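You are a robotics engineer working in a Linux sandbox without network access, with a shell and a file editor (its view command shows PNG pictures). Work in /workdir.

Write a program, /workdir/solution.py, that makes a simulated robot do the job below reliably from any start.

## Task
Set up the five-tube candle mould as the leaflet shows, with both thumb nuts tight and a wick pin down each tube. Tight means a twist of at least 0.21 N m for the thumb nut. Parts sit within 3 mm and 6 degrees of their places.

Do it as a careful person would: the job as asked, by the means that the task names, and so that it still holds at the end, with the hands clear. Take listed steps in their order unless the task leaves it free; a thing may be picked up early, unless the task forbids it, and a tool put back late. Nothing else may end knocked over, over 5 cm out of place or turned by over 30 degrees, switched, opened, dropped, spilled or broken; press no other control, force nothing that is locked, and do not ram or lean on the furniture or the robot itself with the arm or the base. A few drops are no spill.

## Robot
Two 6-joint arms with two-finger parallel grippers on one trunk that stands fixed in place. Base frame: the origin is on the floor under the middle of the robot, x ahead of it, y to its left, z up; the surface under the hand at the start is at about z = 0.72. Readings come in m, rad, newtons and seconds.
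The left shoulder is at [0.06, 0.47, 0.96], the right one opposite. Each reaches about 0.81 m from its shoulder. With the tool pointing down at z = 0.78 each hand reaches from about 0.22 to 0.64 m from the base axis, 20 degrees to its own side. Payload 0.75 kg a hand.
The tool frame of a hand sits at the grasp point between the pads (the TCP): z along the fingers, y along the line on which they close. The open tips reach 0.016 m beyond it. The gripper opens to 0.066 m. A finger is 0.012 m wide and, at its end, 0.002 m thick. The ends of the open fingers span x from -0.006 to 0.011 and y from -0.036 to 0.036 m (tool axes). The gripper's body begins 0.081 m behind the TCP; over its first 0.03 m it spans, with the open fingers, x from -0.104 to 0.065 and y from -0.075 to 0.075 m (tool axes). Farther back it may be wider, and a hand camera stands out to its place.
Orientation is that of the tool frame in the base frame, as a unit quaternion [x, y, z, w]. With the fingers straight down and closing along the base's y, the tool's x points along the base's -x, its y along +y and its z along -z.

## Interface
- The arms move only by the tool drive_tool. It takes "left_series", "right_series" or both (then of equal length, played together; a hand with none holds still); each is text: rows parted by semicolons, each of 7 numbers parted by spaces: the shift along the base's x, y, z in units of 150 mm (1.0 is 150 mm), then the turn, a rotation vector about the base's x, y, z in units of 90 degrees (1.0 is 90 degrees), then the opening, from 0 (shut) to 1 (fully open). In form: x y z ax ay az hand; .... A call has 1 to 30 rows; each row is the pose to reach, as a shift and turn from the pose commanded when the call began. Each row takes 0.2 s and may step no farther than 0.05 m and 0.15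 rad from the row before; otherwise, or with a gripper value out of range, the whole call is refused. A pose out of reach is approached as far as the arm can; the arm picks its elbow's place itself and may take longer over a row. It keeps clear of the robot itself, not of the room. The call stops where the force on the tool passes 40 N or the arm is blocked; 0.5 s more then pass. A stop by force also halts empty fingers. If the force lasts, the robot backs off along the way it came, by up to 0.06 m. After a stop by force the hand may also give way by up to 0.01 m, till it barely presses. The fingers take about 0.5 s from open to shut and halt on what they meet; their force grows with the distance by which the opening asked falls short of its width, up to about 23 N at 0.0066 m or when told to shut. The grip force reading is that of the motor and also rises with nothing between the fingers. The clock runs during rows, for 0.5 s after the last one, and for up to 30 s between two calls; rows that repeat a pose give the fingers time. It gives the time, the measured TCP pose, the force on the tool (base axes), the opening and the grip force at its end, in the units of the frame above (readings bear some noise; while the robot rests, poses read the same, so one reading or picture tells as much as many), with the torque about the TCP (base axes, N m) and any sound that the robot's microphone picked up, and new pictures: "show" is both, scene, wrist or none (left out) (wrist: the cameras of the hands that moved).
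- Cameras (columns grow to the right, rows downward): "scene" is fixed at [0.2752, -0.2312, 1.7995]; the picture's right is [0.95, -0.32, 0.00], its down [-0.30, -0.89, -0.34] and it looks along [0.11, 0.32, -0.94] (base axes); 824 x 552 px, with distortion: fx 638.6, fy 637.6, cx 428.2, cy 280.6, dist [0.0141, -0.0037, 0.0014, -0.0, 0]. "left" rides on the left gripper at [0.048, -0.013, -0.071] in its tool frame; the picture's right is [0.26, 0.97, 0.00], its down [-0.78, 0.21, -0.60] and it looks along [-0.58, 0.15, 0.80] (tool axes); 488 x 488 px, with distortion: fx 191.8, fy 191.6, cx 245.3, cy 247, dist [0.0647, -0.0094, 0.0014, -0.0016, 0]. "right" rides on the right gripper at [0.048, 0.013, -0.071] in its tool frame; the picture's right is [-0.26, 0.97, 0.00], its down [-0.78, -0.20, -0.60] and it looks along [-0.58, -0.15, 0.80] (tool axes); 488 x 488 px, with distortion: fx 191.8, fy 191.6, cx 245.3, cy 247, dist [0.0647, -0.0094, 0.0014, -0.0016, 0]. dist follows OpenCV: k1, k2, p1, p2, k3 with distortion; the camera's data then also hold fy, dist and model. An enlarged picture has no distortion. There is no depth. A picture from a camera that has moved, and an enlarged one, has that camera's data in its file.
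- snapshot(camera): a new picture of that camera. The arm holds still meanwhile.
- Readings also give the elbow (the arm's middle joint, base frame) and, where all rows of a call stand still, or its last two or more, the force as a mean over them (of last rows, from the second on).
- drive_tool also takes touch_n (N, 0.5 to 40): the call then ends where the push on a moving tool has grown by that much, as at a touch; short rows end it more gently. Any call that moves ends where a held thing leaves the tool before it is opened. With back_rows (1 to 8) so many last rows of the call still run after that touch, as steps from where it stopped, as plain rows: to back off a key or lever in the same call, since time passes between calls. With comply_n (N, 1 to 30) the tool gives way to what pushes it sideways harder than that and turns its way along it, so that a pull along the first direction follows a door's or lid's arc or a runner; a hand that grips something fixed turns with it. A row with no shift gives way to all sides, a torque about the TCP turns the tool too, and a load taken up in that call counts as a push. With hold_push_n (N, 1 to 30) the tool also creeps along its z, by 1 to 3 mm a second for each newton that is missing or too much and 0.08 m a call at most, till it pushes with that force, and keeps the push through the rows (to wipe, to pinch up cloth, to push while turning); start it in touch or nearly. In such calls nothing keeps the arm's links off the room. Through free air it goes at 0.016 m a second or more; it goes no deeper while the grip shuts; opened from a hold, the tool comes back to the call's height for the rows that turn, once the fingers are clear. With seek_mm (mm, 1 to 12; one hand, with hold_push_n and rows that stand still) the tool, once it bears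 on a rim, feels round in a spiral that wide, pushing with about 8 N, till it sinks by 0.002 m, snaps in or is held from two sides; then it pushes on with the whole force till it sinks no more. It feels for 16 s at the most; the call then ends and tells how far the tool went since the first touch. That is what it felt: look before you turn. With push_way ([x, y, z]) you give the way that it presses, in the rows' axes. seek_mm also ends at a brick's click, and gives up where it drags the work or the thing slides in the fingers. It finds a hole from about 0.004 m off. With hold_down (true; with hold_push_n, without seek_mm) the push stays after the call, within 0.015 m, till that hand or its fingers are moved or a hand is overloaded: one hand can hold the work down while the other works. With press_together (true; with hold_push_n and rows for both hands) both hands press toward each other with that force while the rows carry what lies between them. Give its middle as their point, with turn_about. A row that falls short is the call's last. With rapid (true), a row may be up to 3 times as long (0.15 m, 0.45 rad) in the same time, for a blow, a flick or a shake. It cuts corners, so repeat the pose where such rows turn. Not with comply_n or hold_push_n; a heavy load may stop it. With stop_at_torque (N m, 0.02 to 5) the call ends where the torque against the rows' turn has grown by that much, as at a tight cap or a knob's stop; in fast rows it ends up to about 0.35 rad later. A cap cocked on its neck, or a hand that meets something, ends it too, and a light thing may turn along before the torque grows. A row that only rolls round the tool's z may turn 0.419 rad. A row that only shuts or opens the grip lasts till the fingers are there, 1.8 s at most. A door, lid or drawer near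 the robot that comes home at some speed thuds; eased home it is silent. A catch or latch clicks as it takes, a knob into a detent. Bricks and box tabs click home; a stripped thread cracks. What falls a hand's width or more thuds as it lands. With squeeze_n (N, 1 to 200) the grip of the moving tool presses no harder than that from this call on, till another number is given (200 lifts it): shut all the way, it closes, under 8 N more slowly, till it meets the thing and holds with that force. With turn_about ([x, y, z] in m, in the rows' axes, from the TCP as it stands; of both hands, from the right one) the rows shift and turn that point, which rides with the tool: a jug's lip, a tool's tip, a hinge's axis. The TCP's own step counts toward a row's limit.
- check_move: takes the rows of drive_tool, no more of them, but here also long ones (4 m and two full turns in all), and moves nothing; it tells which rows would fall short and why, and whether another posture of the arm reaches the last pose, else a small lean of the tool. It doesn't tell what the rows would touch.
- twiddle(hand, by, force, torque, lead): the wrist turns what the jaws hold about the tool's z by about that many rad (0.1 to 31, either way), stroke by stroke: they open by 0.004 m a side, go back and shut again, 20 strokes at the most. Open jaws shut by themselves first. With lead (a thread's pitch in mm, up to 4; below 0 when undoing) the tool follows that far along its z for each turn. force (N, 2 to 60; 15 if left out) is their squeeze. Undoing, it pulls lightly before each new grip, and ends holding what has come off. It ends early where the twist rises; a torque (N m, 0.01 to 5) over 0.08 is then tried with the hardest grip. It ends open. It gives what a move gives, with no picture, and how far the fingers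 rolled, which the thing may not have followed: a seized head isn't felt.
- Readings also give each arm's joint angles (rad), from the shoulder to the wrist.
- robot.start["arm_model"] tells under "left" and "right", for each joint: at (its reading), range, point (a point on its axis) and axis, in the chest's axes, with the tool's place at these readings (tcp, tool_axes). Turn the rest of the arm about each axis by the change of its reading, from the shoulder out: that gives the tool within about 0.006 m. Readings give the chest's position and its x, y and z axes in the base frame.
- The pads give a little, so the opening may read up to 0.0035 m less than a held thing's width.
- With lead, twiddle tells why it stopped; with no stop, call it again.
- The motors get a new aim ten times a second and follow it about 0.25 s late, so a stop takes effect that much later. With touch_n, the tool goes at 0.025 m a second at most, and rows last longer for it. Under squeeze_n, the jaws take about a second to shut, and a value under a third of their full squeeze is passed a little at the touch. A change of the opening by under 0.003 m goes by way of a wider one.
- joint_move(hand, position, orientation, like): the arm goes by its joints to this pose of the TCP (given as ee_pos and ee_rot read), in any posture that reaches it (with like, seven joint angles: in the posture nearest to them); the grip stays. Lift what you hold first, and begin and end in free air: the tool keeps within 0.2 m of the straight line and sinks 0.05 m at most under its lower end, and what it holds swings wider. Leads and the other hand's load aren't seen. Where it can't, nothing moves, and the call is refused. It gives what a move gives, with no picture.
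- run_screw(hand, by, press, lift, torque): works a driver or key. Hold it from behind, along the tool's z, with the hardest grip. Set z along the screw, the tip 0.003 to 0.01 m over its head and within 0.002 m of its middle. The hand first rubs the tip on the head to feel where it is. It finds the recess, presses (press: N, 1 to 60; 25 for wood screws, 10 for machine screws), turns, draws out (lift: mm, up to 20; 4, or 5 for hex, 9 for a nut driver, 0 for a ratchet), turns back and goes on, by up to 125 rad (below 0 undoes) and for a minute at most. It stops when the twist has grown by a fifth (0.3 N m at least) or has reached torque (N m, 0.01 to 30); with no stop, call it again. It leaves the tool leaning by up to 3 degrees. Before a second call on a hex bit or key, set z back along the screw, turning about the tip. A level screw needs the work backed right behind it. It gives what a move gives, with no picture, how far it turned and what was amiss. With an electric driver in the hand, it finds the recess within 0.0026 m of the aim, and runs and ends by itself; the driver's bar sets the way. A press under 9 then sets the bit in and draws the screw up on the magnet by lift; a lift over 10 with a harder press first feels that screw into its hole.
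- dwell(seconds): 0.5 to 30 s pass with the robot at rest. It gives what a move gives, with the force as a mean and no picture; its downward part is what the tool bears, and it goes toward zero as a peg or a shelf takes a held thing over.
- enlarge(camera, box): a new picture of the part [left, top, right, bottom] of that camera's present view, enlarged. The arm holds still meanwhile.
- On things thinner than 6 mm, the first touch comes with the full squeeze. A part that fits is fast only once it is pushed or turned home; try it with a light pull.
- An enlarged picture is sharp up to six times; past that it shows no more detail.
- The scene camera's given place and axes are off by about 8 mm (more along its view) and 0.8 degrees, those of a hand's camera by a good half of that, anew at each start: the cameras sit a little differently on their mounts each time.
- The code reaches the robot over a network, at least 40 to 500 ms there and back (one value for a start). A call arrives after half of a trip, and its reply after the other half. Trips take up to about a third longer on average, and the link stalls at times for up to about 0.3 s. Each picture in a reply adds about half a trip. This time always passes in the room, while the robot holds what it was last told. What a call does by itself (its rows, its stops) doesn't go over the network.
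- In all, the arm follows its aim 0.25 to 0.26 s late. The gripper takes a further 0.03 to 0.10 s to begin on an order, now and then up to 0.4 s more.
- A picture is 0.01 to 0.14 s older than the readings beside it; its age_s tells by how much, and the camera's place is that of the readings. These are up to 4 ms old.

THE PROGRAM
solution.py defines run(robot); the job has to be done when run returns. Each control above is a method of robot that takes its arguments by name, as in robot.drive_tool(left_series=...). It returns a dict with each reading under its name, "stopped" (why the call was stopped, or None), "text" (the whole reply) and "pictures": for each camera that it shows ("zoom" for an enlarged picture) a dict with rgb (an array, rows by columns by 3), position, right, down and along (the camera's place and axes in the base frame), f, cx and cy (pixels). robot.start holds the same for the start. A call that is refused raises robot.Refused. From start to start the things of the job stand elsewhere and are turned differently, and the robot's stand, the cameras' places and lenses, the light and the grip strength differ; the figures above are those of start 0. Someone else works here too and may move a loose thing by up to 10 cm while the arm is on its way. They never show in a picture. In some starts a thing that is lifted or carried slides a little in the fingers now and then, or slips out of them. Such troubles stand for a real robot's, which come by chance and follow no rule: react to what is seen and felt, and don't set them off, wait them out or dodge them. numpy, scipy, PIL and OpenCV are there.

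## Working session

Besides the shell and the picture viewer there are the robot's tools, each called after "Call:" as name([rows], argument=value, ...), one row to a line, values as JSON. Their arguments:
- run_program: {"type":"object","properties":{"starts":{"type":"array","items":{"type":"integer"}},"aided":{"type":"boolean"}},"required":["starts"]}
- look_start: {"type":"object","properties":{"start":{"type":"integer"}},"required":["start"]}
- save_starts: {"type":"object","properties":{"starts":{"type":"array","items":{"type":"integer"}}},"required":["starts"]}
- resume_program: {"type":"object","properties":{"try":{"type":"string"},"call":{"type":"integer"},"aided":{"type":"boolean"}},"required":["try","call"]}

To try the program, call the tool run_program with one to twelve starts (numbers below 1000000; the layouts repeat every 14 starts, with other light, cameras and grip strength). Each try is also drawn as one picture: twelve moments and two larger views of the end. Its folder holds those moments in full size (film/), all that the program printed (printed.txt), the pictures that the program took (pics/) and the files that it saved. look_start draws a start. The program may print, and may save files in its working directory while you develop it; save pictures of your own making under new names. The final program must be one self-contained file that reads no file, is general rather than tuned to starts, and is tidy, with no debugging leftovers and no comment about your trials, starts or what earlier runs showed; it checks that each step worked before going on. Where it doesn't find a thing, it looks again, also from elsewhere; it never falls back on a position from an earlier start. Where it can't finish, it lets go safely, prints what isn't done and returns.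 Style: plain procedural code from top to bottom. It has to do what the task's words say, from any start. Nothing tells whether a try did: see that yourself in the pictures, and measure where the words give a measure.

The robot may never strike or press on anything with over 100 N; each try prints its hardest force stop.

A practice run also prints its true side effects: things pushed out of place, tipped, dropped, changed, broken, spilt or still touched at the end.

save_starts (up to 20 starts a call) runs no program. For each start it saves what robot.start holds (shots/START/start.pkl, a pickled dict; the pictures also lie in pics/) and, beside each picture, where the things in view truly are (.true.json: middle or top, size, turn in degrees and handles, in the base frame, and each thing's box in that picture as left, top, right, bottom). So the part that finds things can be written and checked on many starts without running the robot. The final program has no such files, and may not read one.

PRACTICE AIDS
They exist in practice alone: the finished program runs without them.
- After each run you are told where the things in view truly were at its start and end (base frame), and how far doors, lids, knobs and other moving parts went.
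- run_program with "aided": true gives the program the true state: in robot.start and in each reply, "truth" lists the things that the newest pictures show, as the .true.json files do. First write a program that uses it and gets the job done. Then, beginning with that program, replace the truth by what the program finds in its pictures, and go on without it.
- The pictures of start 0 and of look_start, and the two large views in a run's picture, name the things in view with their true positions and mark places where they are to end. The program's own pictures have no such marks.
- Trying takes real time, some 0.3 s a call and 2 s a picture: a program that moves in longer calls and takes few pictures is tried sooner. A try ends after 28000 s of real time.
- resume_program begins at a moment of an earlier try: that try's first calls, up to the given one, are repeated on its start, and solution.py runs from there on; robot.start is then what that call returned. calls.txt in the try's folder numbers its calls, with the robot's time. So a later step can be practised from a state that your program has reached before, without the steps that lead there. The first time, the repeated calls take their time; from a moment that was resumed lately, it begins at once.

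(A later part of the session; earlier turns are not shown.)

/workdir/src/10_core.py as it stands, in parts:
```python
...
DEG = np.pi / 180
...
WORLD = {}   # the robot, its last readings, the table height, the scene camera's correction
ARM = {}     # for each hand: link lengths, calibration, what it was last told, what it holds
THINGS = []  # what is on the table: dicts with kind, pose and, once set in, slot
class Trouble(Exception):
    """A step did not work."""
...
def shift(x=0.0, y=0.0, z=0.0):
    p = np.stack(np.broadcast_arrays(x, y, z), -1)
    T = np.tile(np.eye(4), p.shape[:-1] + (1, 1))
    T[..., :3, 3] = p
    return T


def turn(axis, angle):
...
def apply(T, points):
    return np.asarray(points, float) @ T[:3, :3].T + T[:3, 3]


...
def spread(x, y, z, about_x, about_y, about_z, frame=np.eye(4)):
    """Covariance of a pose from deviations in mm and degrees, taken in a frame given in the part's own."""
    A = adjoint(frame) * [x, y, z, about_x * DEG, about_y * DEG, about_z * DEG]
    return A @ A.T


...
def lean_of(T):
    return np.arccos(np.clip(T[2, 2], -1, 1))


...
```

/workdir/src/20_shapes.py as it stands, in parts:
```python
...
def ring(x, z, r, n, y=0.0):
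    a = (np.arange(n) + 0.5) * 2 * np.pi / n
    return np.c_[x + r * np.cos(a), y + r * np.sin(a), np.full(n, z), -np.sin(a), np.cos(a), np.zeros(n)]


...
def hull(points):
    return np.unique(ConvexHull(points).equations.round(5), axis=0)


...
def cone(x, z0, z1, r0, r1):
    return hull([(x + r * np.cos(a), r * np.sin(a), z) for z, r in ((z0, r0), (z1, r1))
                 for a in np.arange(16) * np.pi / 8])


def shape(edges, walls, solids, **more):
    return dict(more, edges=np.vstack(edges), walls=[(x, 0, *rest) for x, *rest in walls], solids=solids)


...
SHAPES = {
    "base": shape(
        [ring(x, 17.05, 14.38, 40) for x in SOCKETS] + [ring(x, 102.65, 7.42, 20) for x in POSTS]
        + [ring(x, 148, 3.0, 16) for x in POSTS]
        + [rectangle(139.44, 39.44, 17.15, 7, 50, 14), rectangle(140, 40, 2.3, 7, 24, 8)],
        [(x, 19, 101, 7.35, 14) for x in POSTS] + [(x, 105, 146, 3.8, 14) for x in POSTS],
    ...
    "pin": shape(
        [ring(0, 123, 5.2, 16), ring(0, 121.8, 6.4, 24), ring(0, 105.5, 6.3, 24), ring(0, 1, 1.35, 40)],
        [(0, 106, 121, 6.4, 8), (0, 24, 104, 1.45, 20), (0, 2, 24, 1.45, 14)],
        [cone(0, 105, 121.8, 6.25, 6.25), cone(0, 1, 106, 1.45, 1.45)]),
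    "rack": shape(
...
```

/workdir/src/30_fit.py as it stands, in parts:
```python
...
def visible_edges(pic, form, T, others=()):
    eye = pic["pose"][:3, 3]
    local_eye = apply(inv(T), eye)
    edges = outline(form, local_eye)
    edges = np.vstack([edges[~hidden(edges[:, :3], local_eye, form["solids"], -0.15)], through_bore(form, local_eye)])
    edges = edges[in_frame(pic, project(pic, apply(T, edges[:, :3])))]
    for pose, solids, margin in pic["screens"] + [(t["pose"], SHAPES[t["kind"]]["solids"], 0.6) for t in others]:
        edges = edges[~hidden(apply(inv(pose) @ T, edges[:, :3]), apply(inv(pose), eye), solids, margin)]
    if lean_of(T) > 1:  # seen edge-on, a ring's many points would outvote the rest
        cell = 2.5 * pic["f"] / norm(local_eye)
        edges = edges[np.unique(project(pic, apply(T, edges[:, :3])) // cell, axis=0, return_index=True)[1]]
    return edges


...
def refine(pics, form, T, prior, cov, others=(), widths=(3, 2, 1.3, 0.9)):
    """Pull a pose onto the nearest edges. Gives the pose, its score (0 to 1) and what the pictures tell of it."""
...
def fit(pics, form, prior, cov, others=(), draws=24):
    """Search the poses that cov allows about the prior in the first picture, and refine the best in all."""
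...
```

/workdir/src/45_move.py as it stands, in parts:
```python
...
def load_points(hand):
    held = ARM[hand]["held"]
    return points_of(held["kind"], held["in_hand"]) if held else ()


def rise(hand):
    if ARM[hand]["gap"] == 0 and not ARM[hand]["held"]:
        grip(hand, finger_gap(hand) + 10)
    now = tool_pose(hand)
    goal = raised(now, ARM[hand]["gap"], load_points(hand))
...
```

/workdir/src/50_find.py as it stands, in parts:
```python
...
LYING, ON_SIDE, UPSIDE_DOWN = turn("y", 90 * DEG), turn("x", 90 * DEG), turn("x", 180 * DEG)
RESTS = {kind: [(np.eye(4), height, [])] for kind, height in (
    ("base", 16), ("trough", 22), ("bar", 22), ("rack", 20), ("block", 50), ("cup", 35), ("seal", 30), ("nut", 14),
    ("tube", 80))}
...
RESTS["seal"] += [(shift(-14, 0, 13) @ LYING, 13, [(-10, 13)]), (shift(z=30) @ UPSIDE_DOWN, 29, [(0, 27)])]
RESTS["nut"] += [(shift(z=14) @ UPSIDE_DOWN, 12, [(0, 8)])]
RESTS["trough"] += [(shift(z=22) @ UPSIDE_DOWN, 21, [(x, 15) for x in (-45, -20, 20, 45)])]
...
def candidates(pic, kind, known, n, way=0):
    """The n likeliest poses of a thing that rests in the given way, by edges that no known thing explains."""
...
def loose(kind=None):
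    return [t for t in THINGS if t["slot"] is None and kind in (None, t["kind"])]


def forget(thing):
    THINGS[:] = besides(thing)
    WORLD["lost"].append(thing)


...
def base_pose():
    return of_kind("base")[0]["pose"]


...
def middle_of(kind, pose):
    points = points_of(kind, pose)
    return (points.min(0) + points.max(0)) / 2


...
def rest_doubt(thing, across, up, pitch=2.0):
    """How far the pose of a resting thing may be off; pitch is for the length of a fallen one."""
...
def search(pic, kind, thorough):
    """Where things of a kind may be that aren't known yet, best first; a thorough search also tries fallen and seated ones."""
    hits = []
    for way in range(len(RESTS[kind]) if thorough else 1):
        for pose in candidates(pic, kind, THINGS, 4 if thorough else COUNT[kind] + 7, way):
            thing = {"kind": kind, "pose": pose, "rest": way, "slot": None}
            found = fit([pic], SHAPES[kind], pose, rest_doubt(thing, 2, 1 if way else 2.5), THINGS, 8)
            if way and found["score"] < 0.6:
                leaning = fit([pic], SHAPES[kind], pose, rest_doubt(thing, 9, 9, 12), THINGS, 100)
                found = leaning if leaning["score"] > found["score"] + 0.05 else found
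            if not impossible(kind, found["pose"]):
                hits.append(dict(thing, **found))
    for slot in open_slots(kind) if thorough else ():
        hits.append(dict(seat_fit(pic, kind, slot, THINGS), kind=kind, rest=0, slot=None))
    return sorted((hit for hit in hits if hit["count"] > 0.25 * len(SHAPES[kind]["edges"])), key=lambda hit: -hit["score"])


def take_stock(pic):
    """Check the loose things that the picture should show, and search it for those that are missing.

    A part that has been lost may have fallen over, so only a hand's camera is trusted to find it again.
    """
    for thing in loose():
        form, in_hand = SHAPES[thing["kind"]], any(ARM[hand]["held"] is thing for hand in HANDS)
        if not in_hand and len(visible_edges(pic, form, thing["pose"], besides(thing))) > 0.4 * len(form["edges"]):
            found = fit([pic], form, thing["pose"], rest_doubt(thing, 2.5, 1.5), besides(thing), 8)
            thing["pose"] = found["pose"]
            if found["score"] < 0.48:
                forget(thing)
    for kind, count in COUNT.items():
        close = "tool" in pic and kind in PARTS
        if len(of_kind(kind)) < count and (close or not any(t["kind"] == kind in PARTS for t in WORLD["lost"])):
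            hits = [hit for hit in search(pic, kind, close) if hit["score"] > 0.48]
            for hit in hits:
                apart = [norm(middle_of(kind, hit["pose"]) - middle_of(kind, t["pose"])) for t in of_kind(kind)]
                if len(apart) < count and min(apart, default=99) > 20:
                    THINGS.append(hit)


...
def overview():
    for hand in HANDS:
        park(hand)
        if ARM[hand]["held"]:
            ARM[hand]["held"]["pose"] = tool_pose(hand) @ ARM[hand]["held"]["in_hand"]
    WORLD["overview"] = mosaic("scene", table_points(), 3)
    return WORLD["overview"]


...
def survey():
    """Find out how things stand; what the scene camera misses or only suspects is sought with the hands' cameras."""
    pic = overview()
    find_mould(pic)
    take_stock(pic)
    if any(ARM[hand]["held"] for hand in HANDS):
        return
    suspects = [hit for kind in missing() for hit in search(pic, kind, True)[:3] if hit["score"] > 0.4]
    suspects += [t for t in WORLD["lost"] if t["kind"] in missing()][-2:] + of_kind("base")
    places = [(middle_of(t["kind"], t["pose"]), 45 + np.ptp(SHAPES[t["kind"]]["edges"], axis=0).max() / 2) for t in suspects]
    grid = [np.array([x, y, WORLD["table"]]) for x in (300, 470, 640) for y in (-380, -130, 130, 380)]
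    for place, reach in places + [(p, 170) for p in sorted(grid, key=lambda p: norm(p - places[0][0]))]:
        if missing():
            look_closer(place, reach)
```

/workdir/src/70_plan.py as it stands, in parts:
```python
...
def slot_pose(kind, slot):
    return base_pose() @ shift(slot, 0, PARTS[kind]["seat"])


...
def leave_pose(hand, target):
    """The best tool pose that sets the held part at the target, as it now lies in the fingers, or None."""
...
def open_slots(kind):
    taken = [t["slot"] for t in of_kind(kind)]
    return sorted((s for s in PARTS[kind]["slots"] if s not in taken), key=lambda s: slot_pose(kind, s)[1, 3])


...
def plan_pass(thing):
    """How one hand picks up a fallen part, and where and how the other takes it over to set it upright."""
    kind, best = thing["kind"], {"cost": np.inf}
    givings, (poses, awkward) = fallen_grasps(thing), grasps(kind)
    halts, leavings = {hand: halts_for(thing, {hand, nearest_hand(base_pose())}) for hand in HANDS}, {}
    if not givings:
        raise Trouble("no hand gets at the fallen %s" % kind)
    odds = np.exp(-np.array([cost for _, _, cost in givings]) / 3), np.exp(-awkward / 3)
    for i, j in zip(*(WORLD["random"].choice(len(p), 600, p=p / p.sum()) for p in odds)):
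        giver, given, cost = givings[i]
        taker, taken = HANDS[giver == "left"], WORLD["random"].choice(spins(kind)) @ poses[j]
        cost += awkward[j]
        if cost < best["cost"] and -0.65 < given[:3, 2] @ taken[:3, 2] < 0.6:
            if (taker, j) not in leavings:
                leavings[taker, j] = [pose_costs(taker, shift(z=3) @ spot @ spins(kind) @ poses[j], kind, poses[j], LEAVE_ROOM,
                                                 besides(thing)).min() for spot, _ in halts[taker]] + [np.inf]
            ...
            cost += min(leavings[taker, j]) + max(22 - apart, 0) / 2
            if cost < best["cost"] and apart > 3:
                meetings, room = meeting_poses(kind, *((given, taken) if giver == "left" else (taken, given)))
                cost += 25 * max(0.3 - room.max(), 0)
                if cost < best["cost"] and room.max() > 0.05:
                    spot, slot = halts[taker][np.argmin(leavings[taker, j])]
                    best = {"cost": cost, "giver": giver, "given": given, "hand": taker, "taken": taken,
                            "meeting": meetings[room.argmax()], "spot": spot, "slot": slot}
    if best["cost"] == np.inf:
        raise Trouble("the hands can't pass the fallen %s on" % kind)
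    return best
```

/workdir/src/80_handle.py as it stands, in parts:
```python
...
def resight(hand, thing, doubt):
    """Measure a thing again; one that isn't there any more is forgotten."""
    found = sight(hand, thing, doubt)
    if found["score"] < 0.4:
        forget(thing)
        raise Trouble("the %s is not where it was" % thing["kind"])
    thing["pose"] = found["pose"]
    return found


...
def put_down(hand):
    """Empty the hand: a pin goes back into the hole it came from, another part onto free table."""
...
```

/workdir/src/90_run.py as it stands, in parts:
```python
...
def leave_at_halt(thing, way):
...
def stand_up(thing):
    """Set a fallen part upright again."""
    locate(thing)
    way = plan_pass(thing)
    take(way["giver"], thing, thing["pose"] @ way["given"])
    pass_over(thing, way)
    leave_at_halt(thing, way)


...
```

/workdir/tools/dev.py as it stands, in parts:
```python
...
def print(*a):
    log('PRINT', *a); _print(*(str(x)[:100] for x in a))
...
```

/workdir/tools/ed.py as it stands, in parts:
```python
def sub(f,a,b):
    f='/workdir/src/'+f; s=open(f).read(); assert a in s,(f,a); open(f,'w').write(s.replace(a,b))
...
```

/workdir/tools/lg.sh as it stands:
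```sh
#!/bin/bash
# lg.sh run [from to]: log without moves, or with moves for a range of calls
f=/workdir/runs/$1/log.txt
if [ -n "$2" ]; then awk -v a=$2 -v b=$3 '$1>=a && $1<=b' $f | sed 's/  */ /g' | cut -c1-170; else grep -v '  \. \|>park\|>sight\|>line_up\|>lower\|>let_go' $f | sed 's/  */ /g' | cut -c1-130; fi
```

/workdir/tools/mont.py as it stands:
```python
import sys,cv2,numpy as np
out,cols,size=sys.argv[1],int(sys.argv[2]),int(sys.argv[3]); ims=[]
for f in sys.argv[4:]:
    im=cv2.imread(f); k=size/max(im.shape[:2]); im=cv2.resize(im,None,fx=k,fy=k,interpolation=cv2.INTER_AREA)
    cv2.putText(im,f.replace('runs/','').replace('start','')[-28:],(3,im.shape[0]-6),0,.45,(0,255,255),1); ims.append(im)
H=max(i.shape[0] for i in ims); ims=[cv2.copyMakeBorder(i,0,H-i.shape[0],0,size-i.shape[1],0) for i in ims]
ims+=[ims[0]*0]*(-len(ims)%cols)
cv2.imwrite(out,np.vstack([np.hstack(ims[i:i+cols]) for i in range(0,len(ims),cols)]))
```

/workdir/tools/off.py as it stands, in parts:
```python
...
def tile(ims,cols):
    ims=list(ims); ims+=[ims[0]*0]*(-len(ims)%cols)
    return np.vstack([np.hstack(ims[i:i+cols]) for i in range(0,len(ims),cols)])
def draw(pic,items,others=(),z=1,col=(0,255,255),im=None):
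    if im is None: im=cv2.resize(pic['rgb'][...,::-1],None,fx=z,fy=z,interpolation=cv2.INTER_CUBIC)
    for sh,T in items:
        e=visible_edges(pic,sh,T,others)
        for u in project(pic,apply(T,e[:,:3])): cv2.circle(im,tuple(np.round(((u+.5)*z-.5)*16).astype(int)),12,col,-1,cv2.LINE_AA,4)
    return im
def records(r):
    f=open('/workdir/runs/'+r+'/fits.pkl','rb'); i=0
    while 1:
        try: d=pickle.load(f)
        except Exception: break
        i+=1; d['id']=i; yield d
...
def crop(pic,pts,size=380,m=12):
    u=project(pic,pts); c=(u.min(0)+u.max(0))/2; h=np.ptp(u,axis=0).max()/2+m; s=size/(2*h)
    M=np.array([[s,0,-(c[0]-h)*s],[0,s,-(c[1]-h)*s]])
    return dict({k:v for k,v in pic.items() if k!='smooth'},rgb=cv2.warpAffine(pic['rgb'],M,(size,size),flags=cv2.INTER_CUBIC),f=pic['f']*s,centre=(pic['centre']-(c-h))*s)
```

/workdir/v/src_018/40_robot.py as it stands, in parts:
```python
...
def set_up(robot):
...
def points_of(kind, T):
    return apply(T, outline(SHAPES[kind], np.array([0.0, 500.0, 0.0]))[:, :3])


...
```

View /workdir/v/a.jpg

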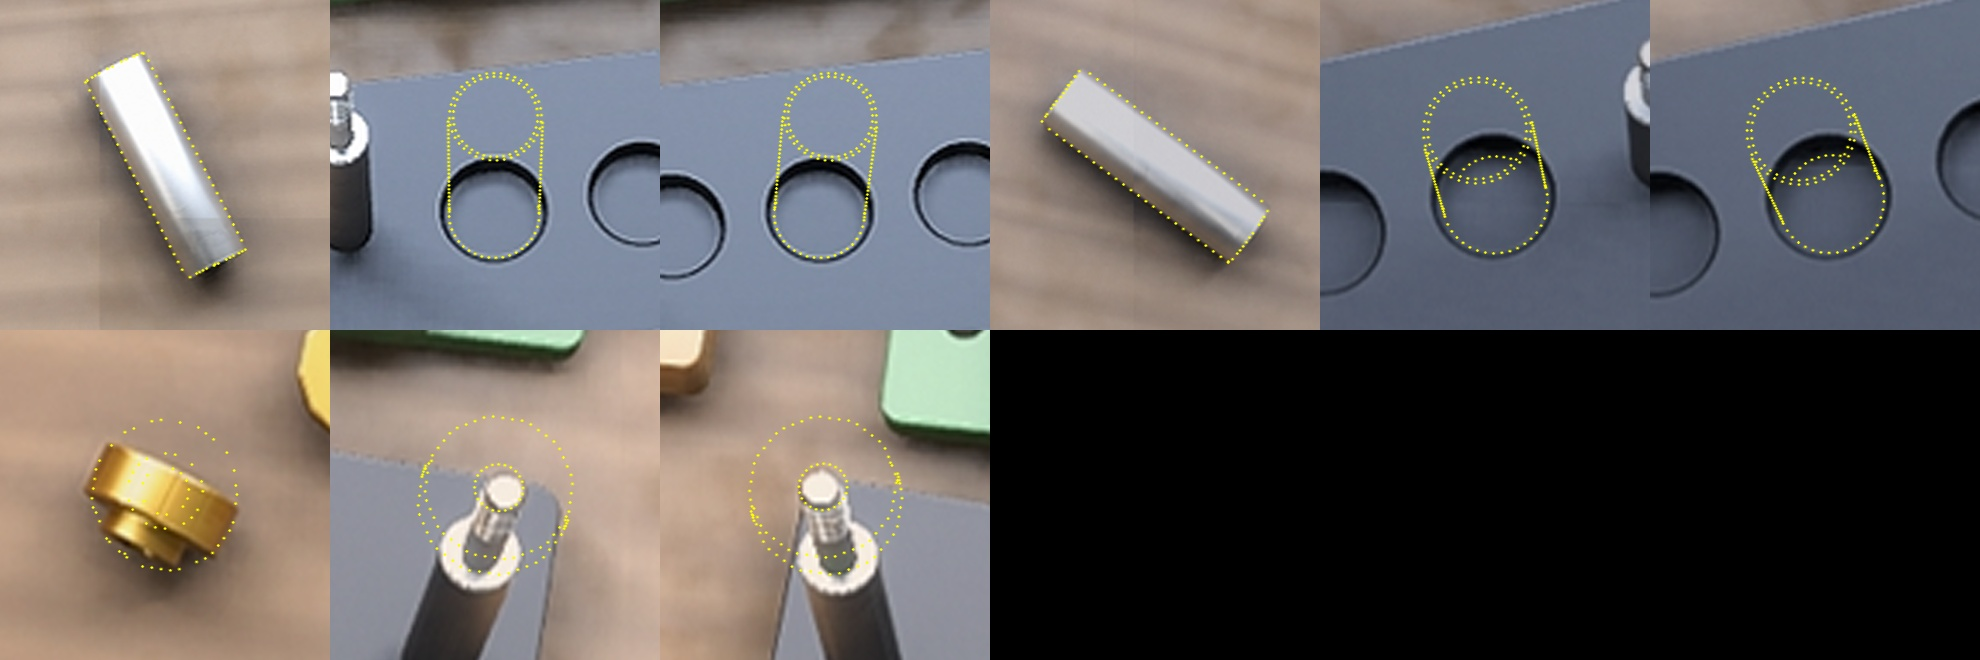

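```bash
cd /workdir && cat > /tmp/e.py <<'EOF'
exec(open('tools/ed.py').read())
sub('30_fit.py','if lean_of(T) > 1:  #','if lean_of(T) > 1 and form["solids"]:  #')
sub('50_find.py','''RESTS["nut"] += [(shift(z=14) @ UPSIDE_DOWN, 12, [(0, 8)])]''','''RESTS["nut"] += [(shift(-9, 0, 13.8) @ LYING, 14, [(0, 14)]), (shift(z=14) @ UPSIDE_DOWN, 12, [(0, 8)])]''')
sub('50_find.py','''    return sorted((hit for hit in hits if hit["count"] > 0.25 * len(SHAPES[kind]["edges"])), key=lambda hit: -hit["score"])''','''    hits = [hit for hit in hits if hit["count"] > (0.12 if hit["rest"] else 0.25) * len(SHAPES[kind]["edges"])]
    return sorted(hits, key=lambda hit: -hit["score"])''')
EOF
python3 /tmp/e.py; cat > /tmp/t3.py <<'EOF'
exec(open('tools/off.py').read())
import types
cv2.setNumThreads(1)
ST=pickle.load(open('shots/0/start.pkl','rb'))
ims=[]
for a in sys.argv[1:]:
    run,kind,*ns=a.split(':')
    set_up(types.SimpleNamespace(start=ST))
    R={d['id']:d for d in records(run) if str(d['id']) in ns}
    d=R[int(ns[0])]; pic=d['pic']; THINGS[:]=d['others']; WORLD['table']=base_pose()[2,3]
    hits=search(pic,kind,True); print(run,kind)
    for h in hits[:3]: print('  ',h['rest'],'%.2f'%h['score'],h['count'],middle_of(kind,h['pose']).round(),round(lean_of(h['pose'])/DEG))
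    th=hits[0]; ims.append(draw(crop(pic,points_of(kind,th['pose']),440,15),[(SHAPES[kind],th['pose'])]))
    doubt=rest_doubt(th,5,3,8)
    for n in ns[1:]:
        pic=R[int(n)]['pic']; f=fit([pic],SHAPES[kind],th['pose'],doubt,THINGS); th['pose']=f['pose']
        doubt=inv(inv(doubt)+f['info']/4)+spread(1,1,1,.3,.3,.3)
        print('   loc %.2f'%f['score'],f['count'],middle_of(kind,f['pose']).round(1),round(lean_of(f['pose'])/DEG,1))
        ims.append(draw(crop(pic,points_of(kind,th['pose']),440,15),[(SHAPES[kind],th['pose'])]))
cv2.imwrite('v/a.jpg',tile(ims,3))
EOF
python3 /tmp/t3.py 019_start46:bar:28:45:46 019_start43:pin:28:147:148
```

```text
019_start46 bar
   1 0.61 133 [241. -36. 729.] 90
   2 0.31 188 [237. -37. 729.] 179
   0 0.26 314 [242. -44. 732.] 0
   loc 0.61 140 [241.4 -36.5 728.9] 89.7
   loc 0.69 157 [241.1 -35.9 729.2] 91.7
019_start43 pin
   1 0.50 89 [243. 180. 728.] 99
   1 0.25 89 [221. 171. 728.] 113
   1 0.01 51 [166. 136. 727.] 87
   loc 0.45 96 [242.6 179.4 729.1] 97.7
   loc 0.38 87 [242.2 178.7 723.9] 90.0
```

View /workdir/v/a.jpg

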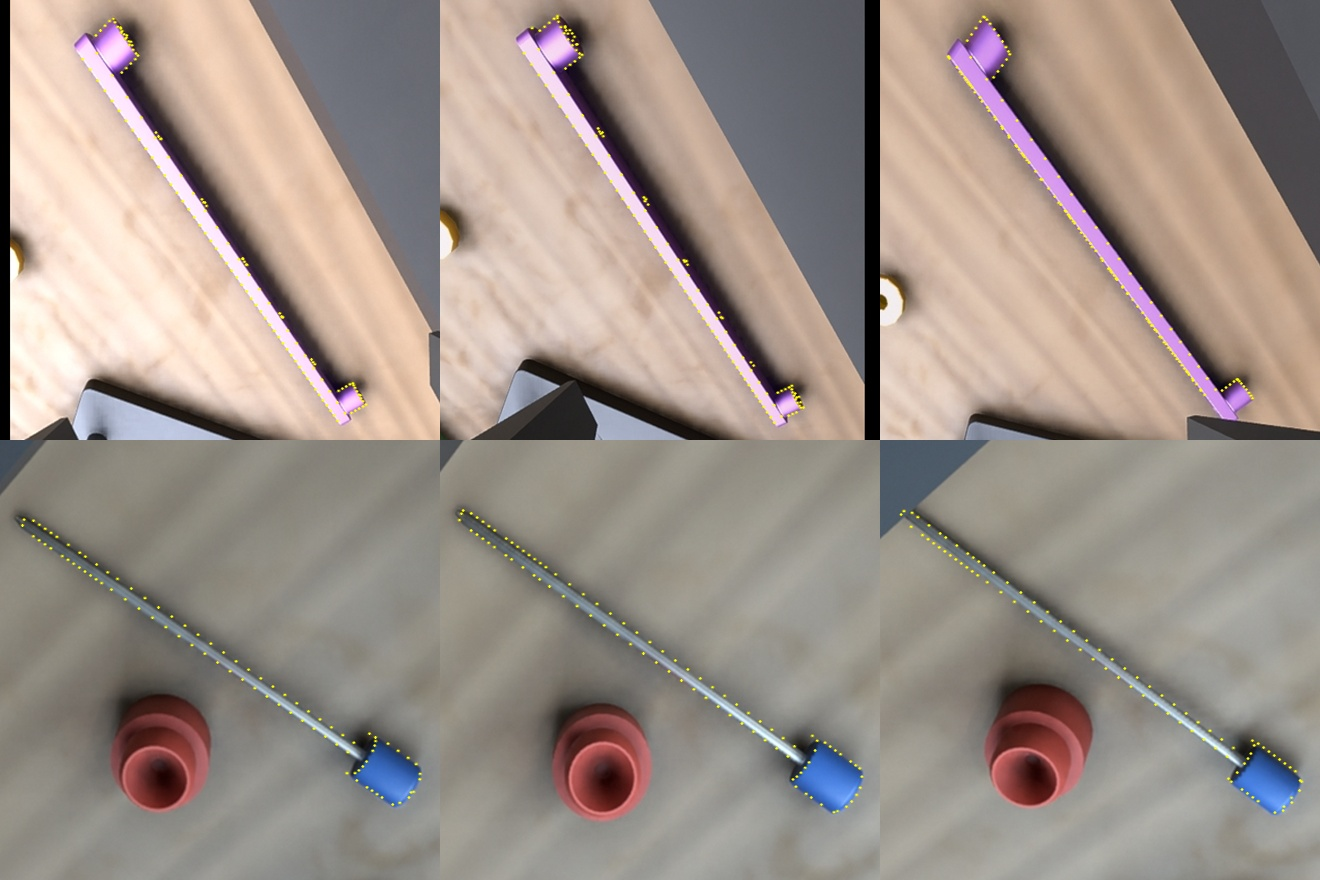

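```bash
cd /workdir && tools/lg.sh 019_start47 | sed -n '/>locate/,/Setback/p' | head -32; tools/lg.sh 019_start47 96 135 | grep " \. " | cut -c1-125 | sed -n '2,34p'
```

```text
 88 201.8 >locate pin@[296. 285. 722.]
 90 206.1 fit f078 score 0.53 n 161 d [-1.2 1. -0.4 0.5 0.4 -0. ]
 92 208.6 fit f079 score 0.46 n 162 d [-1.3 -0.3 0.4 -0.1 0.4 0. ]
 92 208.6 >plan_pass pin@[296. 285. 724.]
 92 208.6 <plan_pass {cost=0.68 hand=right spot=[ 519.4 -119.9 723.8]/0}
 92 208.6 >take left pin@[296. 285. 724.] [309.2 227.4 738.5]/7
 95 216.0 fit f080 score 0.47 n 161 d [-1.4 -0. 0.3 -0.2 0.9 0. ]
 97 217.9 fit f081 score 0.50 n 154 d [-0.9 -0.3 -0.2 -0. 0.3 0. ]
 105 226.8 fit f082 score 0.51 n 82 d [ 2.8 -0.5 -0.1 -0.3 -1.8 -0. ]
 105 226.8 >pass_over pin@[294. 284. 748.] {cost=0.68 hand=right spot=[ 519.4 -119.9 723.8]/0}
 111 245.5 fit f083 score 0.49 n 80 d [-0.2 0. -0.2 -0.1 -0. 0. ]
 111 245.5 >take_over right pin@[389. 22. 984.] [ -0.2 -0.2 124.9]/15
 113 248.7 fit f084 score 0.56 n 134 d [-0.3 0.2 -1.4 0.1 0.5 0. ]
 115 250.6 fit f085 score 0.56 n 136 d [ 0.1 -0.2 0. 0. -0. 0. ]
 124 266.7 fit f086 score 0.58 n 111 d [ 3.6 2.3 -1. 1.1 -1.8 -0. ]
 124 266.7 >put_down right
 126 271.5 fit f087 score 0.64 n 116 d [ 0. 0.2 -0.2 -0.3 0.2 -0. ]
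 128 273.9 fit f088 score 0.72 n 117 d [-0. 0.2 0.2 0.1 0.1 -0. ]
 145 301.9 <lower 42.65
 145 301.9 PRINT Setback the pin does not go back into its hole
 98 219.7 . dr l [308.7 228.3 748.4] e [-0.5 1.2 -1.1] [0.2 0.4 0.2] F [-5. 4. 3.] Mz -0.02 g 27.0 f 0 
 99 221.1 . dr l [310.2 226.9 741.3] e [ 1.1 -0.4 0.5] [ 0. -0.4 -0.1] F [-3. 2. 4.] Mz 0.0 g 27.0 f 0 
 100 222.0 . dr l [308.6 227.4 741.1] e [-0.8 0.3 -0.2] [ 0.2 0.1 -0.2] F [-3. 2. 2.] Mz 0.03 g 27.0 f 0 
 101 222.9 . dr l [308.1 227.9 739.9] e [-0.5 0.4 -0.3] [ 0.2 0.2 -0.1] F [-4. 4. 5.] Mz 0.07 g 27.0 f 0 
 102 223.7 . dr l [309.6 226.6 740. ] e [ 0.5 -0.7 0. ] [-0.1 -0.2 0. ] F [-3. 4. 3.] Mz -0.12 g 27.0 f 0 
 103 225.0 . dr l [309.3 226.2 740. ] e [ 0.3 -1.1 0.1] [-0.2 -0. 0. ] F [-5. 4. 3.] Mz 0.12 g 2.2 f 22 
 104 226.8 . dr l [309. 226.1 764.4] e [-0.1 -1. -0.1] [-0.3 -0. -0.1] F [ 5. -4. -5.] Mz 0.02 g 2.2 f 22 
 106 229.4 . dr l [305.4 228.7 912.3] e [-3.6 2.6 -0.7] [ 0.3 0.2 -0.1] F [ 0. 1. -5.] Mz -0.1 g 2.2 f 22 
 107 233.3 . dr l [283.6 401. 950.8] e [3.6 1. 0.8] [-0.1 -0.2 0.1] F [ 5. -2. 1.] Mz -0.08 g 2.2 f 22 
 108 237.4 . dr r [ 369.9 -226.4 1104.8] e [ 0.3 1.7 -2.9] [-0.5 0.3 -0. ] F [-7. -1. -3.] Mz 0.01 g 26.9 f 0 
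 109 242.7 . dr l [ 382.9 123.3 1035.6] e [-0.5 -0.1 -1.9] [0.6 0.3 0.3] F [-7. 4. -2.] Mz 0.12 g 2.2 f 22 
 110 245.5 . dr l [ 383.2 -6.7 1037.7] e [-0.3 -0.1 0.1] [-0.1 0. -0. ] F [-8. 9. -2.] Mz -0.09 g 2.2 f 22 
 112 248.7 . dr r [ 369. -96.9 1109. ] e [-0.1 -0.7 -0.3] [-0.1 0.4 0.4] F [-7. -7. -4.] Mz 0.18 g 26.9 f 0 
 114 250.6 . dr r [ 370.6 -75.3 1093. ] e [1.5 0.3 1.5] [-0. -0.4 -0.4] F [2. 1. 3.] Mz 0.01 g 26.9 f 0 
 116 252.4 . dr r [ 367.9 -71.6 1088.9] e [-0.9 -0.8 1.1] [ 0.3 0. -0.2] F [ 1. -0. 3.] Mz 0.02 g 26.9 f 0 
 117 254.3 . dr r [ 367.7 -56.4 1074.4] e [-1.1 0.2 -2.4] [-0.1 0.3 0.3] F [-7. -7. -4.] Mz 0.15 g 26.9 f 0 
 118 255.4 . dr r [ 370. -56.9 1077.6] e [ 1.1 -0.3 0.8] [-0.3 -0.1 -0.2] F [ 4. 3. -2.] Mz 0.02 g 26.9 f 0 
 119 256.6 . dr r [ 369.5 -56.4 1079.3] e [0.6 0.2 2.5] [-0. -0.2 -0.2] F [-0. -1. 0.] Mz -0.07 g 11.6 f 22 
 120 258.3 . dr l [ 383.9 -7.6 1038.7] e [ 0.4 -1.1 1.2] [-0.2 -0.3 -0.2] F [-2. 3. 0.] Mz 0.01 g 26.8 f 0 
 121 260.6 . dr l [ 394.3 31.2 1066.5] e [ 0.2 -0.5 -1.5] [-0.3 0.3 0.3] F [ 9. -8. 0.] Mz 0.15 g 26.8 f 0 
 122 262.8 . dr l [ 394.3 161.7 1070.5] e [0.2 0. 2.5] [ 0. -0.2 0.1] F [ 9. -6. 2.] Mz 0.11 g 26.8 f 0 
 123 266.7 . dr l [ 59.1 199.4 999.1] e [-0.9 -0.6 -0.9] [-0.1 0.5 -0.4] F [ 1. -6. 3.] Mz -0.1 g 26.8 f 0 
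 125 271.5 . dr r [ 518.3 -119.9 1015.3] e [-0.5 0.1 -5.2] [0.2 0.2 0.4] F [-12. -9. -5.] Mz 0.13 g 11.6 f 22 
 127 273.9 . dr r [ 521.9 -120.6 918.1] e [ 2.5 -1.4 3.5] [ 0.2 -0.3 -0.6] F [2. 1. 4.] Mz 0.1 g 11.6 f 22 
 129 275.7 . dr r [ 518.6 -117.6 902.6] e [-0.9 1.7 -2.2] [-0.1 0.2 0.3] F [-1. -0. 2.] Mz -0.08 g 11.6 f 22 
 130 276.6 . dr r [ 519.4 -119. 900. ] e [-0.1 0.3 0.1] [0. 0.1 0.1] F [12. 11. -1.] Mz 0.0 g 11.6 f 22 
 131 278.1 . dr r [ 519.8 -120.7 895.7] e [ 0.3 -1.5 0.3] [-0.1 -0.2 -0.4] F [ 1. -0. 4.] Mz 0.07 g 11.6 f 22 
 132 278.9 . dr r [ 519.9 -120.5 895.7] e [ 0.4 -0.7 -0.1] [-0.2 -0.1 -0. ] F [-1. -2. 4.] Mz 0.08 g 11.6 f 22 
 133 279.8 . dr r [ 519.3 -118.5 895.8] e [-0.3 1.2 0.1] [ 0.5 0.2 -0.1] F [-1. 1. 3.] Mz -0.07 g 11.6 f 22 
 134 280.7 . dr r [ 519.9 -119. 895.7] e [ 0.3 0.6 -0. ] [ 0.2 -0.1 -0. ] F [5. 5. 5.] Mz 0.03 g 11.6 f 22 
 135 281.6 . dr r [ 520.3 -119. 895.5] e [0.6 0.7 0. ] [ 0.2 -0.2 0. ] F [8. 7. 6.] Mz -0.05 g 11.6 f 22 
```

```bash
cd /workdir && R=runs/019_start47; python3 tools/mont.py v/a.jpg 3 640 $R/f080.jpg $R/f082.jpg $R/f085.jpg; cat tools/dims.py | head -40
```

```text
exec(open('/workdir/tools/off.py').read())
import scipy.sparse as sp, scipy.sparse.linalg as spl
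# groups: name -> (function of params, initial params, free flags)
def wall(x,z0,z1,r,n,eye): return outline(dict(edges=np.zeros((0,6)),walls=[(x,0,z0,z1,r,n)]),eye)
G={'base':{'socket':(lambda p,e:np.vstack([ring(x,p[1],p[0],60) for x in SOCKETS]),[14.45,16],[1,0]),
           'plate':(lambda p,e:rectangle(p[0]+100,p[0],p[1],7,90,30),[39.55,16],[1,1]),
           'foot':(lambda p,e:rectangle(p[0]+100,p[0],p[1],7,40,12),[40,.4],[0,1]),
           'post':(lambda p,e:np.vstack([wall(x,18,100,p[0],20,e) for x in POSTS]),[7.4],[1]),
           'stud':(lambda p,e:np.vstack([wall(x,104,146,p[0],20,e) for x in POSTS]),[3.8],[1]),
           'shoulder':(lambda p,e:np.vstack([ring(x,p[1],p[0],20) for x in POSTS]),[7.35,102],[1,1]),
           'tip':(lambda p,e:np.vstack([ring(x,p[1],p[0],20) for x in POSTS]),[3,148],[1,1])},
   'seal':{'in':(lambda p,e:ring(0,p[1],p[0],40),[7.9,30],[1,1]),'out':(lambda p,e:ring(0,p[1],p[0],40),[8.7,30],[1,1]),
           'shoulder':(lambda p,e:ring(0,p[1],p[0],60),[12.95,17.8],[1,1]),'foot':(lambda p,e:ring(0,p[1],p[0],60),[12.95,.5],[1,1]),
           'wall':(lambda p,e:wall(0,2,17,p[0],12,e),[12.95],[1]),'spigot':(lambda p,e:wall(0,20,25,p[0],6,e),[9.9],[1])},
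   'tube':{'in':(lambda p,e:ring(0,p[1],p[0],60),[10.65,80],[1,1]),'out':(lambda p,e:ring(0,p[1],p[0],60),[11.7,80],[1,1]),
           'foot':(lambda p,e:ring(0,p[1],p[0],40),[11.95,.3],[1,1]),'wall':(lambda p,e:wall(0,2,78,p[0],40,e),[11.95],[1])}}
if os.path.exists('/workdir/tools/dims2.py'): exec(open('/workdir/tools/dims2.py').read())
P={(k,g):np.array(v[1],float) for k in G for g,v in G[k].items()}; IDX={}; n=0
for key in P: IDX[key]=n; n+=len(P[key])
def records(runs):
    for r in runs:
        f=open(r+'/fits.pkl','rb'); i=0
        while 1:
            try: d=pickle.load(f)
            except EOFError: break
            i+=1; d['id']=(r,i); yield d
def kind_of(form):
    for k,s in SHAPES.items():
        if s['edges'].shape==form['edges'].shape and np.abs(s['edges']-form['edges']).max()<3: return k
R=[]
for d in records(sys.argv[1:]):
    k=kind_of(d['form']); pic=d['pic']; T=d['result']['pose']
    if 'tool' not in pic or d['result']['score']<0.33 or not d['form']['solids']: continue
    rec=dict(pic=pic,T=T,prior=T,others=[o for o in d['others']],parts=[[k or 'base',np.eye(4)]],cov=spread(5,5,5,.25,.25,3))
    if k is None:
        for kk,S in d['form'].get('parts',[])[1:]: rec['parts'].append([kk,shift(z=PARTS[kk]['seat']-S[2,3])@upright(S)])
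        if 'parts' not in d['form']:
          for x,y,z0,z1,r,m in d['form']['walls']:
            if r==12.95: rec['parts'].append(['seal',shift(x,y,10)])
            if r==11.95: rec['parts'].append(['tube',shift(x,y,28)])
```

View /workdir/v/a.jpg

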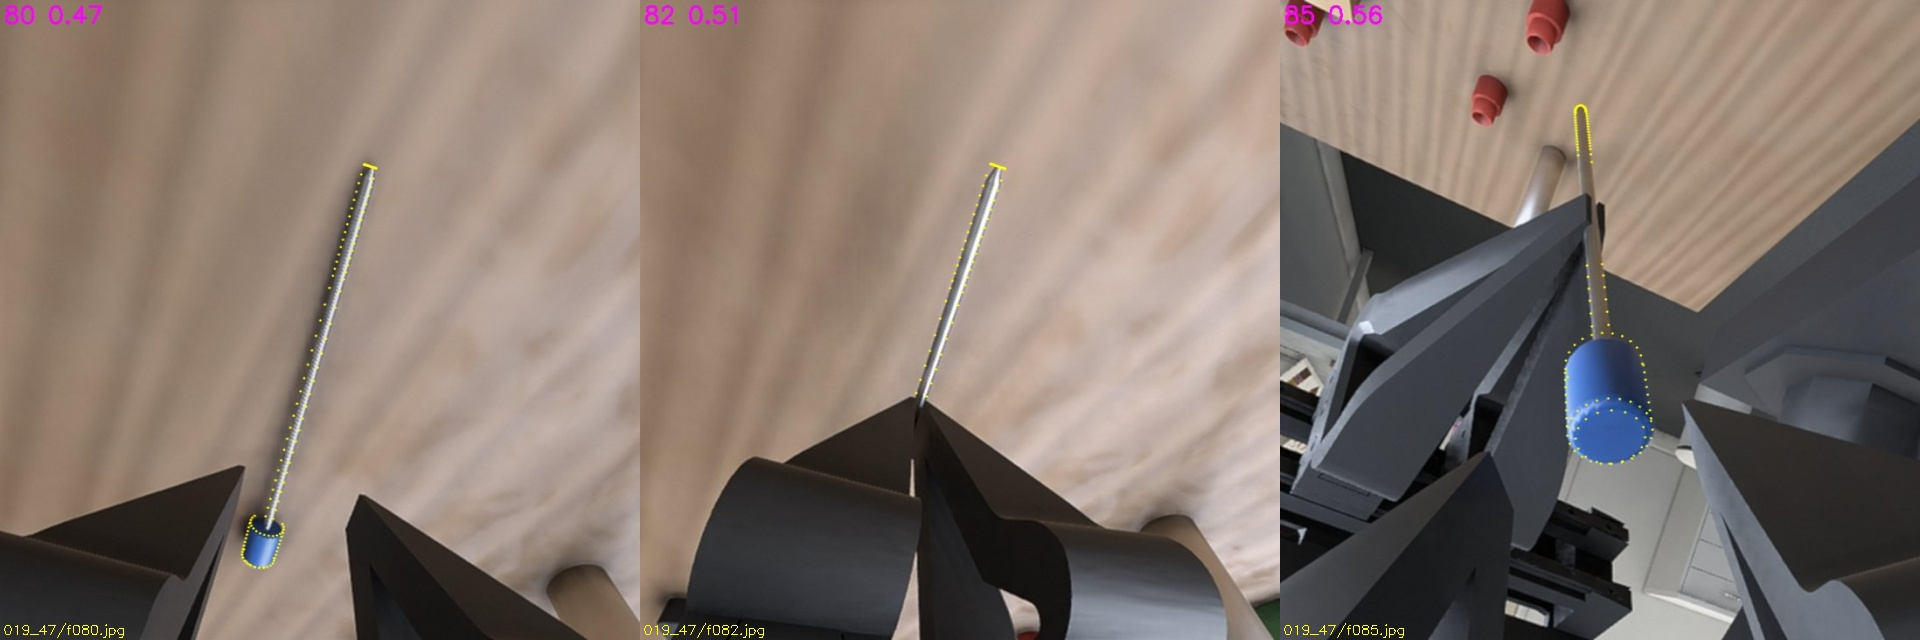

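```bash
cd /workdir && cat > /tmp/t4.py <<'EOF'
exec(open('tools/off.py').read())
cv2.setNumThreads(1)
def pin(rs=1.45,rh=6.4,zl=105.5,rl=6.3,zt=1,rt=1.35,zc=121.8,rtop=5.2,z0=2):
    return shape([ring(0,123,rtop,16),ring(0,zc,rh,24),ring(0,zl,rl,24),ring(0,zt,rt,40)],[(0,zl+.5,121,rh,8),(0,24,104,rs,20),(0,z0,24,rs,14)],[cone(0,zl-.5,zc,min(rh,rl+.1)-.15,rh-.15),cone(0,zt,106,rs,rs) if z0==2 else hull([(r*np.cos(a),r*np.sin(a),z) for z,r in((zt,rt+.1),(z0,rs),(107,rs)) for a in np.arange(16)*np.pi/8])])
L=[]
for run,ns in (('019_start43',(28,147,148)),('019_start47',(78,79,80,81))):
    R=[d for d in records(run) if d['id'] in ns]
    for d in R:
        tb=[o for o in d['others'] if o['kind']=='base'][0]['pose'][2,3]; WORLD['table']=tb
        if run.endswith('43'):
            if d is R[0]: T0=candidates(d['pic'],'pin',d['others'],1,1)[0]
        else:
            P=d['result']['pose']; T0=shift(*apply(P,[0,0,62])[:2],tb)@turn('z',np.arctan2(P[1,2],P[0,2]))@RESTS['pin'][1][0]
        cov=spread(2,2,.5,.3,.3,2,inv(RESTS['pin'][1][0]))
        L.append((d['pic'],fit([d['pic']],pin(),T0,cov,d['others'])['pose'],T0,cov,d['others']))
U=[];H=[]
for run in ('018_start31','018_start34','018_start37'):
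    for d in records(run):
        if d['form']['edges'].shape==SHAPES['pin']['edges'].shape and d['form']['edges'][0,2]==123 and d['result']['score']>.45:
            (U if d['others'] else H).append((d['pic'],d['result']['pose'],d['prior'],d['cov'],d['others']))
U=U[::2];H=H[::2]
def ev(**k):
    f=pin(**k); out=[]
    for S in (L,U,H):
        r=[refine([p],f,T,pr,c,o) for p,T,pr,c,o in S]; out+=[np.mean([x['score'] for x in r]),np.mean([norm((x['pose']-s[1])[:3,3]) for x,s in zip(r,S)])]
    print(k,' '.join('%.3f/%.1f'%(a,b) for a,b in zip(out[::2],out[1::2])),flush=True)
ev()
for k in (dict(rs=1.3),dict(rs=1.15),dict(rh=6.2,rl=6.1),dict(rh=6,rl=5.9),dict(zl=106.5),dict(zl=107.5),dict(zl=106.5,rl=5.9),dict(z0=5,zt=.5,rt=.6),dict(z0=5,zt=1,rt=.9),dict(rs=1.3,zl=106.5,z0=5,zt=1,rt=.9)): ev(**k)
EOF
python3 /tmp/t4.py
```

```text
{} 0.416/0.1 0.596/0.1 0.662/0.0
{'rs': 1.3} 0.444/0.4 0.577/0.2 0.637/0.2
{'rs': 1.15} 0.475/0.5 0.545/0.4 0.540/0.3
{'rh': 6.2, 'rl': 6.1} 0.414/0.2 0.570/0.8 0.666/0.2
{'rh': 6, 'rl': 5.9} 0.407/0.2 0.538/1.3 0.661/0.3
{'zl': 106.5} 0.435/0.5 0.624/0.6 0.665/0.4
{'zl': 107.5} 0.445/0.4 0.641/0.7 0.674/0.5
{'zl': 106.5, 'rl': 5.9} 0.433/0.5 0.619/0.8 0.670/0.5
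{'z0': 5, 'zt': 0.5, 'rt': 0.6} 0.426/0.3 0.596/0.1 0.644/0.7
{'z0': 5, 'zt': 1, 'rt': 0.9} 0.420/0.2 0.596/0.1 0.651/0.6
{'rs': 1.3, 'zl': 106.5, 'z0': 5, 'zt': 1, 'rt': 0.9} 0.462/0.6 0.605/0.6 0.628/0.7
```

```bash
cd /workdir && cat > /tmp/e.py <<'EOF'
exec(open('tools/ed.py').read())
sub('20_shapes.py','ring(0, 105.5, 6.3, 24)','ring(0, 107.3, 6.3, 24)')
sub('20_shapes.py','(0, 106, 121, 6.4, 8), (0, 24, 104, 1.45, 20), (0, 2, 24, 1.45, 14)','(0, 108, 121, 6.4, 8), (0, 24, 106, 1.4, 20), (0, 2, 24, 1.4, 14)')
sub('20_shapes.py','cone(0, 105, 121.8, 6.25, 6.25), cone(0, 1, 106, 1.45, 1.45)','cone(0, 106.8, 121.8, 6.25, 6.25), cone(0, 1, 108, 1.45, 1.45)')
F='50_find.py'
sub(F,'found["score"] + 0.05 else','found["score"] + 0.1 else')
sub(F,'''def take_stock(pic):''','''def least_score(thing):
    """The score from which a fit shows that a thing is there; lying down, the bright parts mirror the table."""
    return 0.38 if thing["rest"] and thing["kind"] in ("pin", "tube") else 0.48


def take_stock(pic):''')
sub(F,'''if found["score"] < 0.48:
                forget''','''if found["score"] < least_score(thing):
                forget''')
sub(F,'''            hits = [hit for hit in search(pic, kind, close) if hit["score"] > 0.48]
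            for hit in hits:
''','''            for hit in search(pic, kind, close):
''')
sub(F,'if len(apart) < count and min(apart, default=99) > 20:','if hit["score"] > least_score(hit) and len(apart) < count and min(apart, default=99) > 20:')
sub(F,'''[:3] if hit["score"] > 0.4]
''','''[:3] if hit["score"] > least_score(hit) - 0.08]
    mistaken = [middle_of(t["kind"], t["pose"]) for t in WORLD["lost"] if t["rest"]]
    suspects.sort(key=lambda hit: sum(norm(middle_of(hit["kind"], hit["pose"]) - place) < 40 for place in mistaken))
''')
sub('80_handle.py','''    if found["score"] < 0.4:
        forget''','''    if found["score"] < least_score(thing) - 0.08:
        forget''')
F='70_plan.py'
sub(F,'''    if not givings:
        raise Trouble("no hand gets at the fallen %s" % kind)
''','''    if not givings:
        return best
''')
sub(F,'''    if best["cost"] == np.inf:
        raise Trouble("the hands can't pass the fallen %s on" % kind)
''','')
F='90_run.py'
sub(F,'''    way = plan_pass(thing)
''','''    way = plan_pass(thing)
    if way["cost"] == np.inf:
        forget(thing)
        raise Trouble("the hands can't stand the fallen %s up" % thing["kind"])
''')
sub(F,'''        if ARM[hand]["held"]:
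            put_down(hand)
    for thing in loose():''','''        held = ARM[hand]["held"]
        if held and held["kind"] == kind == "pin" and not held["rest"] and WORLD["setbacks"] % 2:
            for slot in open_slots(kind)[::-1]:
                if leave_pose(hand, slot_pose(kind, slot)) is not None:
                    return leave_at_halt(held, {"hand": hand, "slot": slot})
        if held:
            put_down(hand)
    for thing in loose():''')
EOF
python3 /tmp/e.py; tools/lg.sh 019_start43 | sed -n '/>pass_over/,/stood/p' | head -32; tools/lg.sh 019_start44 | grep STOCK;  tools/lg.sh 019_start49 | sed -n '/>pass_over/,/stood/p' | head -32
```

```text
 191 494.8 >pass_over seal@[224. 19. 757.] {cost=18.04 hand=right spot=[ 265. -235. 720.7]/0}
 198 517.0 fit f1144 score 0.65 n 110 d [ 0.1 -0. -0.1 -0. -0.2 -0. ]
 198 517.0 >take_over right seal@[ 300. -23. 1069.] [-0.5 -3. 25.5]/0
 200 520.2 fit f1145 score 0.65 n 107 d [ 0. 0.5 1.1 -0. 0.1 0. ]
 202 522.3 fit f1146 score 0.67 n 104 d [ 0. 0.1 0.5 0. -0. -0. ]
 213 542.9 fit f1147 score 0.69 n 97 d [ 0.2 1.4 -0.1 0.4 -0.4 -0. ]
 213 542.9 >set_down right [ 265. -235. 720.7]/0
 216 550.9 fit f1148 score 0.70 n 104 d [ 0. -0.1 -0.1 -0.1 -0.1 0. ]
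 224 563.9 <lower -9.58
 227 568.7 PRINT stood seal@[ 267. -234. 711.]
 62 132.0 STOCK gone new missing []
 89 190.3 STOCK gone new missing ['tube']
 91 211.2 STOCK gone new tube@[698. -56. 761.]/93 missing []
 106 227.1 STOCK gone new missing []
 139 293.9 STOCK gone new missing ['nut']
 141 306.1 STOCK gone new missing ['nut']
 144 315.0 STOCK gone new missing ['nut']
 147 322.7 STOCK gone new missing ['nut']
 150 329.4 STOCK gone new missing ['nut']
 153 337.6 STOCK gone new missing ['nut']
 156 347.1 STOCK gone tube@[412. 306. 720.] new tube@[483. 146. 756.]/80 missing ['nut']
 159 360.2 STOCK gone new missing ['nut']
 162 368.8 STOCK gone new missing ['nut']
 165 379.2 STOCK gone new missing ['nut']
 168 391.9 STOCK gone new missing ['nut']
 171 403.6 STOCK gone new missing ['nut']
 174 413.9 STOCK gone new missing ['nut']
 177 425.7 STOCK gone new missing ['nut']
 180 439.1 STOCK gone new missing ['nut']
 196 460.9 STOCK gone new missing ['nut']
 198 473.2 STOCK gone new missing ['nut']
 201 482.0 STOCK gone tube@[483. 151. 755.] new tube@[477. 154. 747.]/93 missing ['nut']
 204 493.7 STOCK gone new missing ['nut']
 207 500.5 STOCK gone new missing ['nut']
 210 508.9 STOCK gone new missing ['nut']
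 213 518.2 STOCK gone tube@[477. 148. 744.] new tube@[483. 146. 757.]/80 missing ['nut']
 216 530.8 STOCK gone new missing ['nut']
 219 539.3 STOCK gone new missing ['nut']
 222 549.7 STOCK gone new nut@[ 746. -115. 728.]/166 missing []
 237 561.9 STOCK gone new missing []
 108 236.0 >pass_over seal@[253. 195. 756.] {cost=15.73 hand=right spot=[450. 0. 719.8]/0}
 114 255.2 fit f064 score 0.66 n 46 d [-0.1 -0.1 -0.1 -0.3 0.5 -0. ]
 114 255.2 >take_over right seal@[ 393. 32. 1112.] [-0.5 1.2 26.7]/24
 116 258.1 fit f065 score 0.75 n 92 d [-1.1 1.9 -0. 0.2 -0.1 0. ]
 118 259.8 fit f066 score 0.73 n 92 d [ 0.1 0.3 -0. 0. -0. -0. ]
 126 273.8 fit f067 score 0.69 n 104 d [-0.1 -0. 1.3 -0. 0.3 -0. ]
 126 273.8 >set_down right [450. 0. 719.8]/0
 128 279.4 fit f068 score 0.79 n 104 d [ 0. -0. 0.1 -0.3 -0.1 -0. ]
 134 288.4 <lower -0.19
 137 292.4 PRINT stood seal@[451. 1. 720.]
 202 417.7 >pass_over bar@[ 267. -264. 752.] {cost=2.92 hand=left spot=[365. 375. 719.8]/0}
 208 438.6 fit f151 score 0.60 n 32 d [-0. 0.2 -0.4 0.3 0.2 -0.3]
 208 438.6 >take_over left bar@[ 361. -16. 1117.] [-1.8 0. 27.5]/7
 210 441.6 fit f152 score 0.67 n 196 d [ 1.8 -0.3 1. -0.5 -0.1 -0.2]
 212 443.2 fit f153 score 0.68 n 187 d [ 0.2 0.3 0. -0.4 -0.1 0. ]
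 223 459.8 fit f154 score 0.66 n 152 d [-0.9 -0.1 0.3 -0.1 0.1 -0.1]
 223 459.8 >set_down left [365. 375. 719.8]/0
 225 464.2 fit f155 score 0.60 n 172 d [ 0. -0.1 -0.1 0.2 0. 0.1]
 231 473.3 <lower -1.23
 234 477.3 PRINT stood bar@[366. 375. 719.]
```

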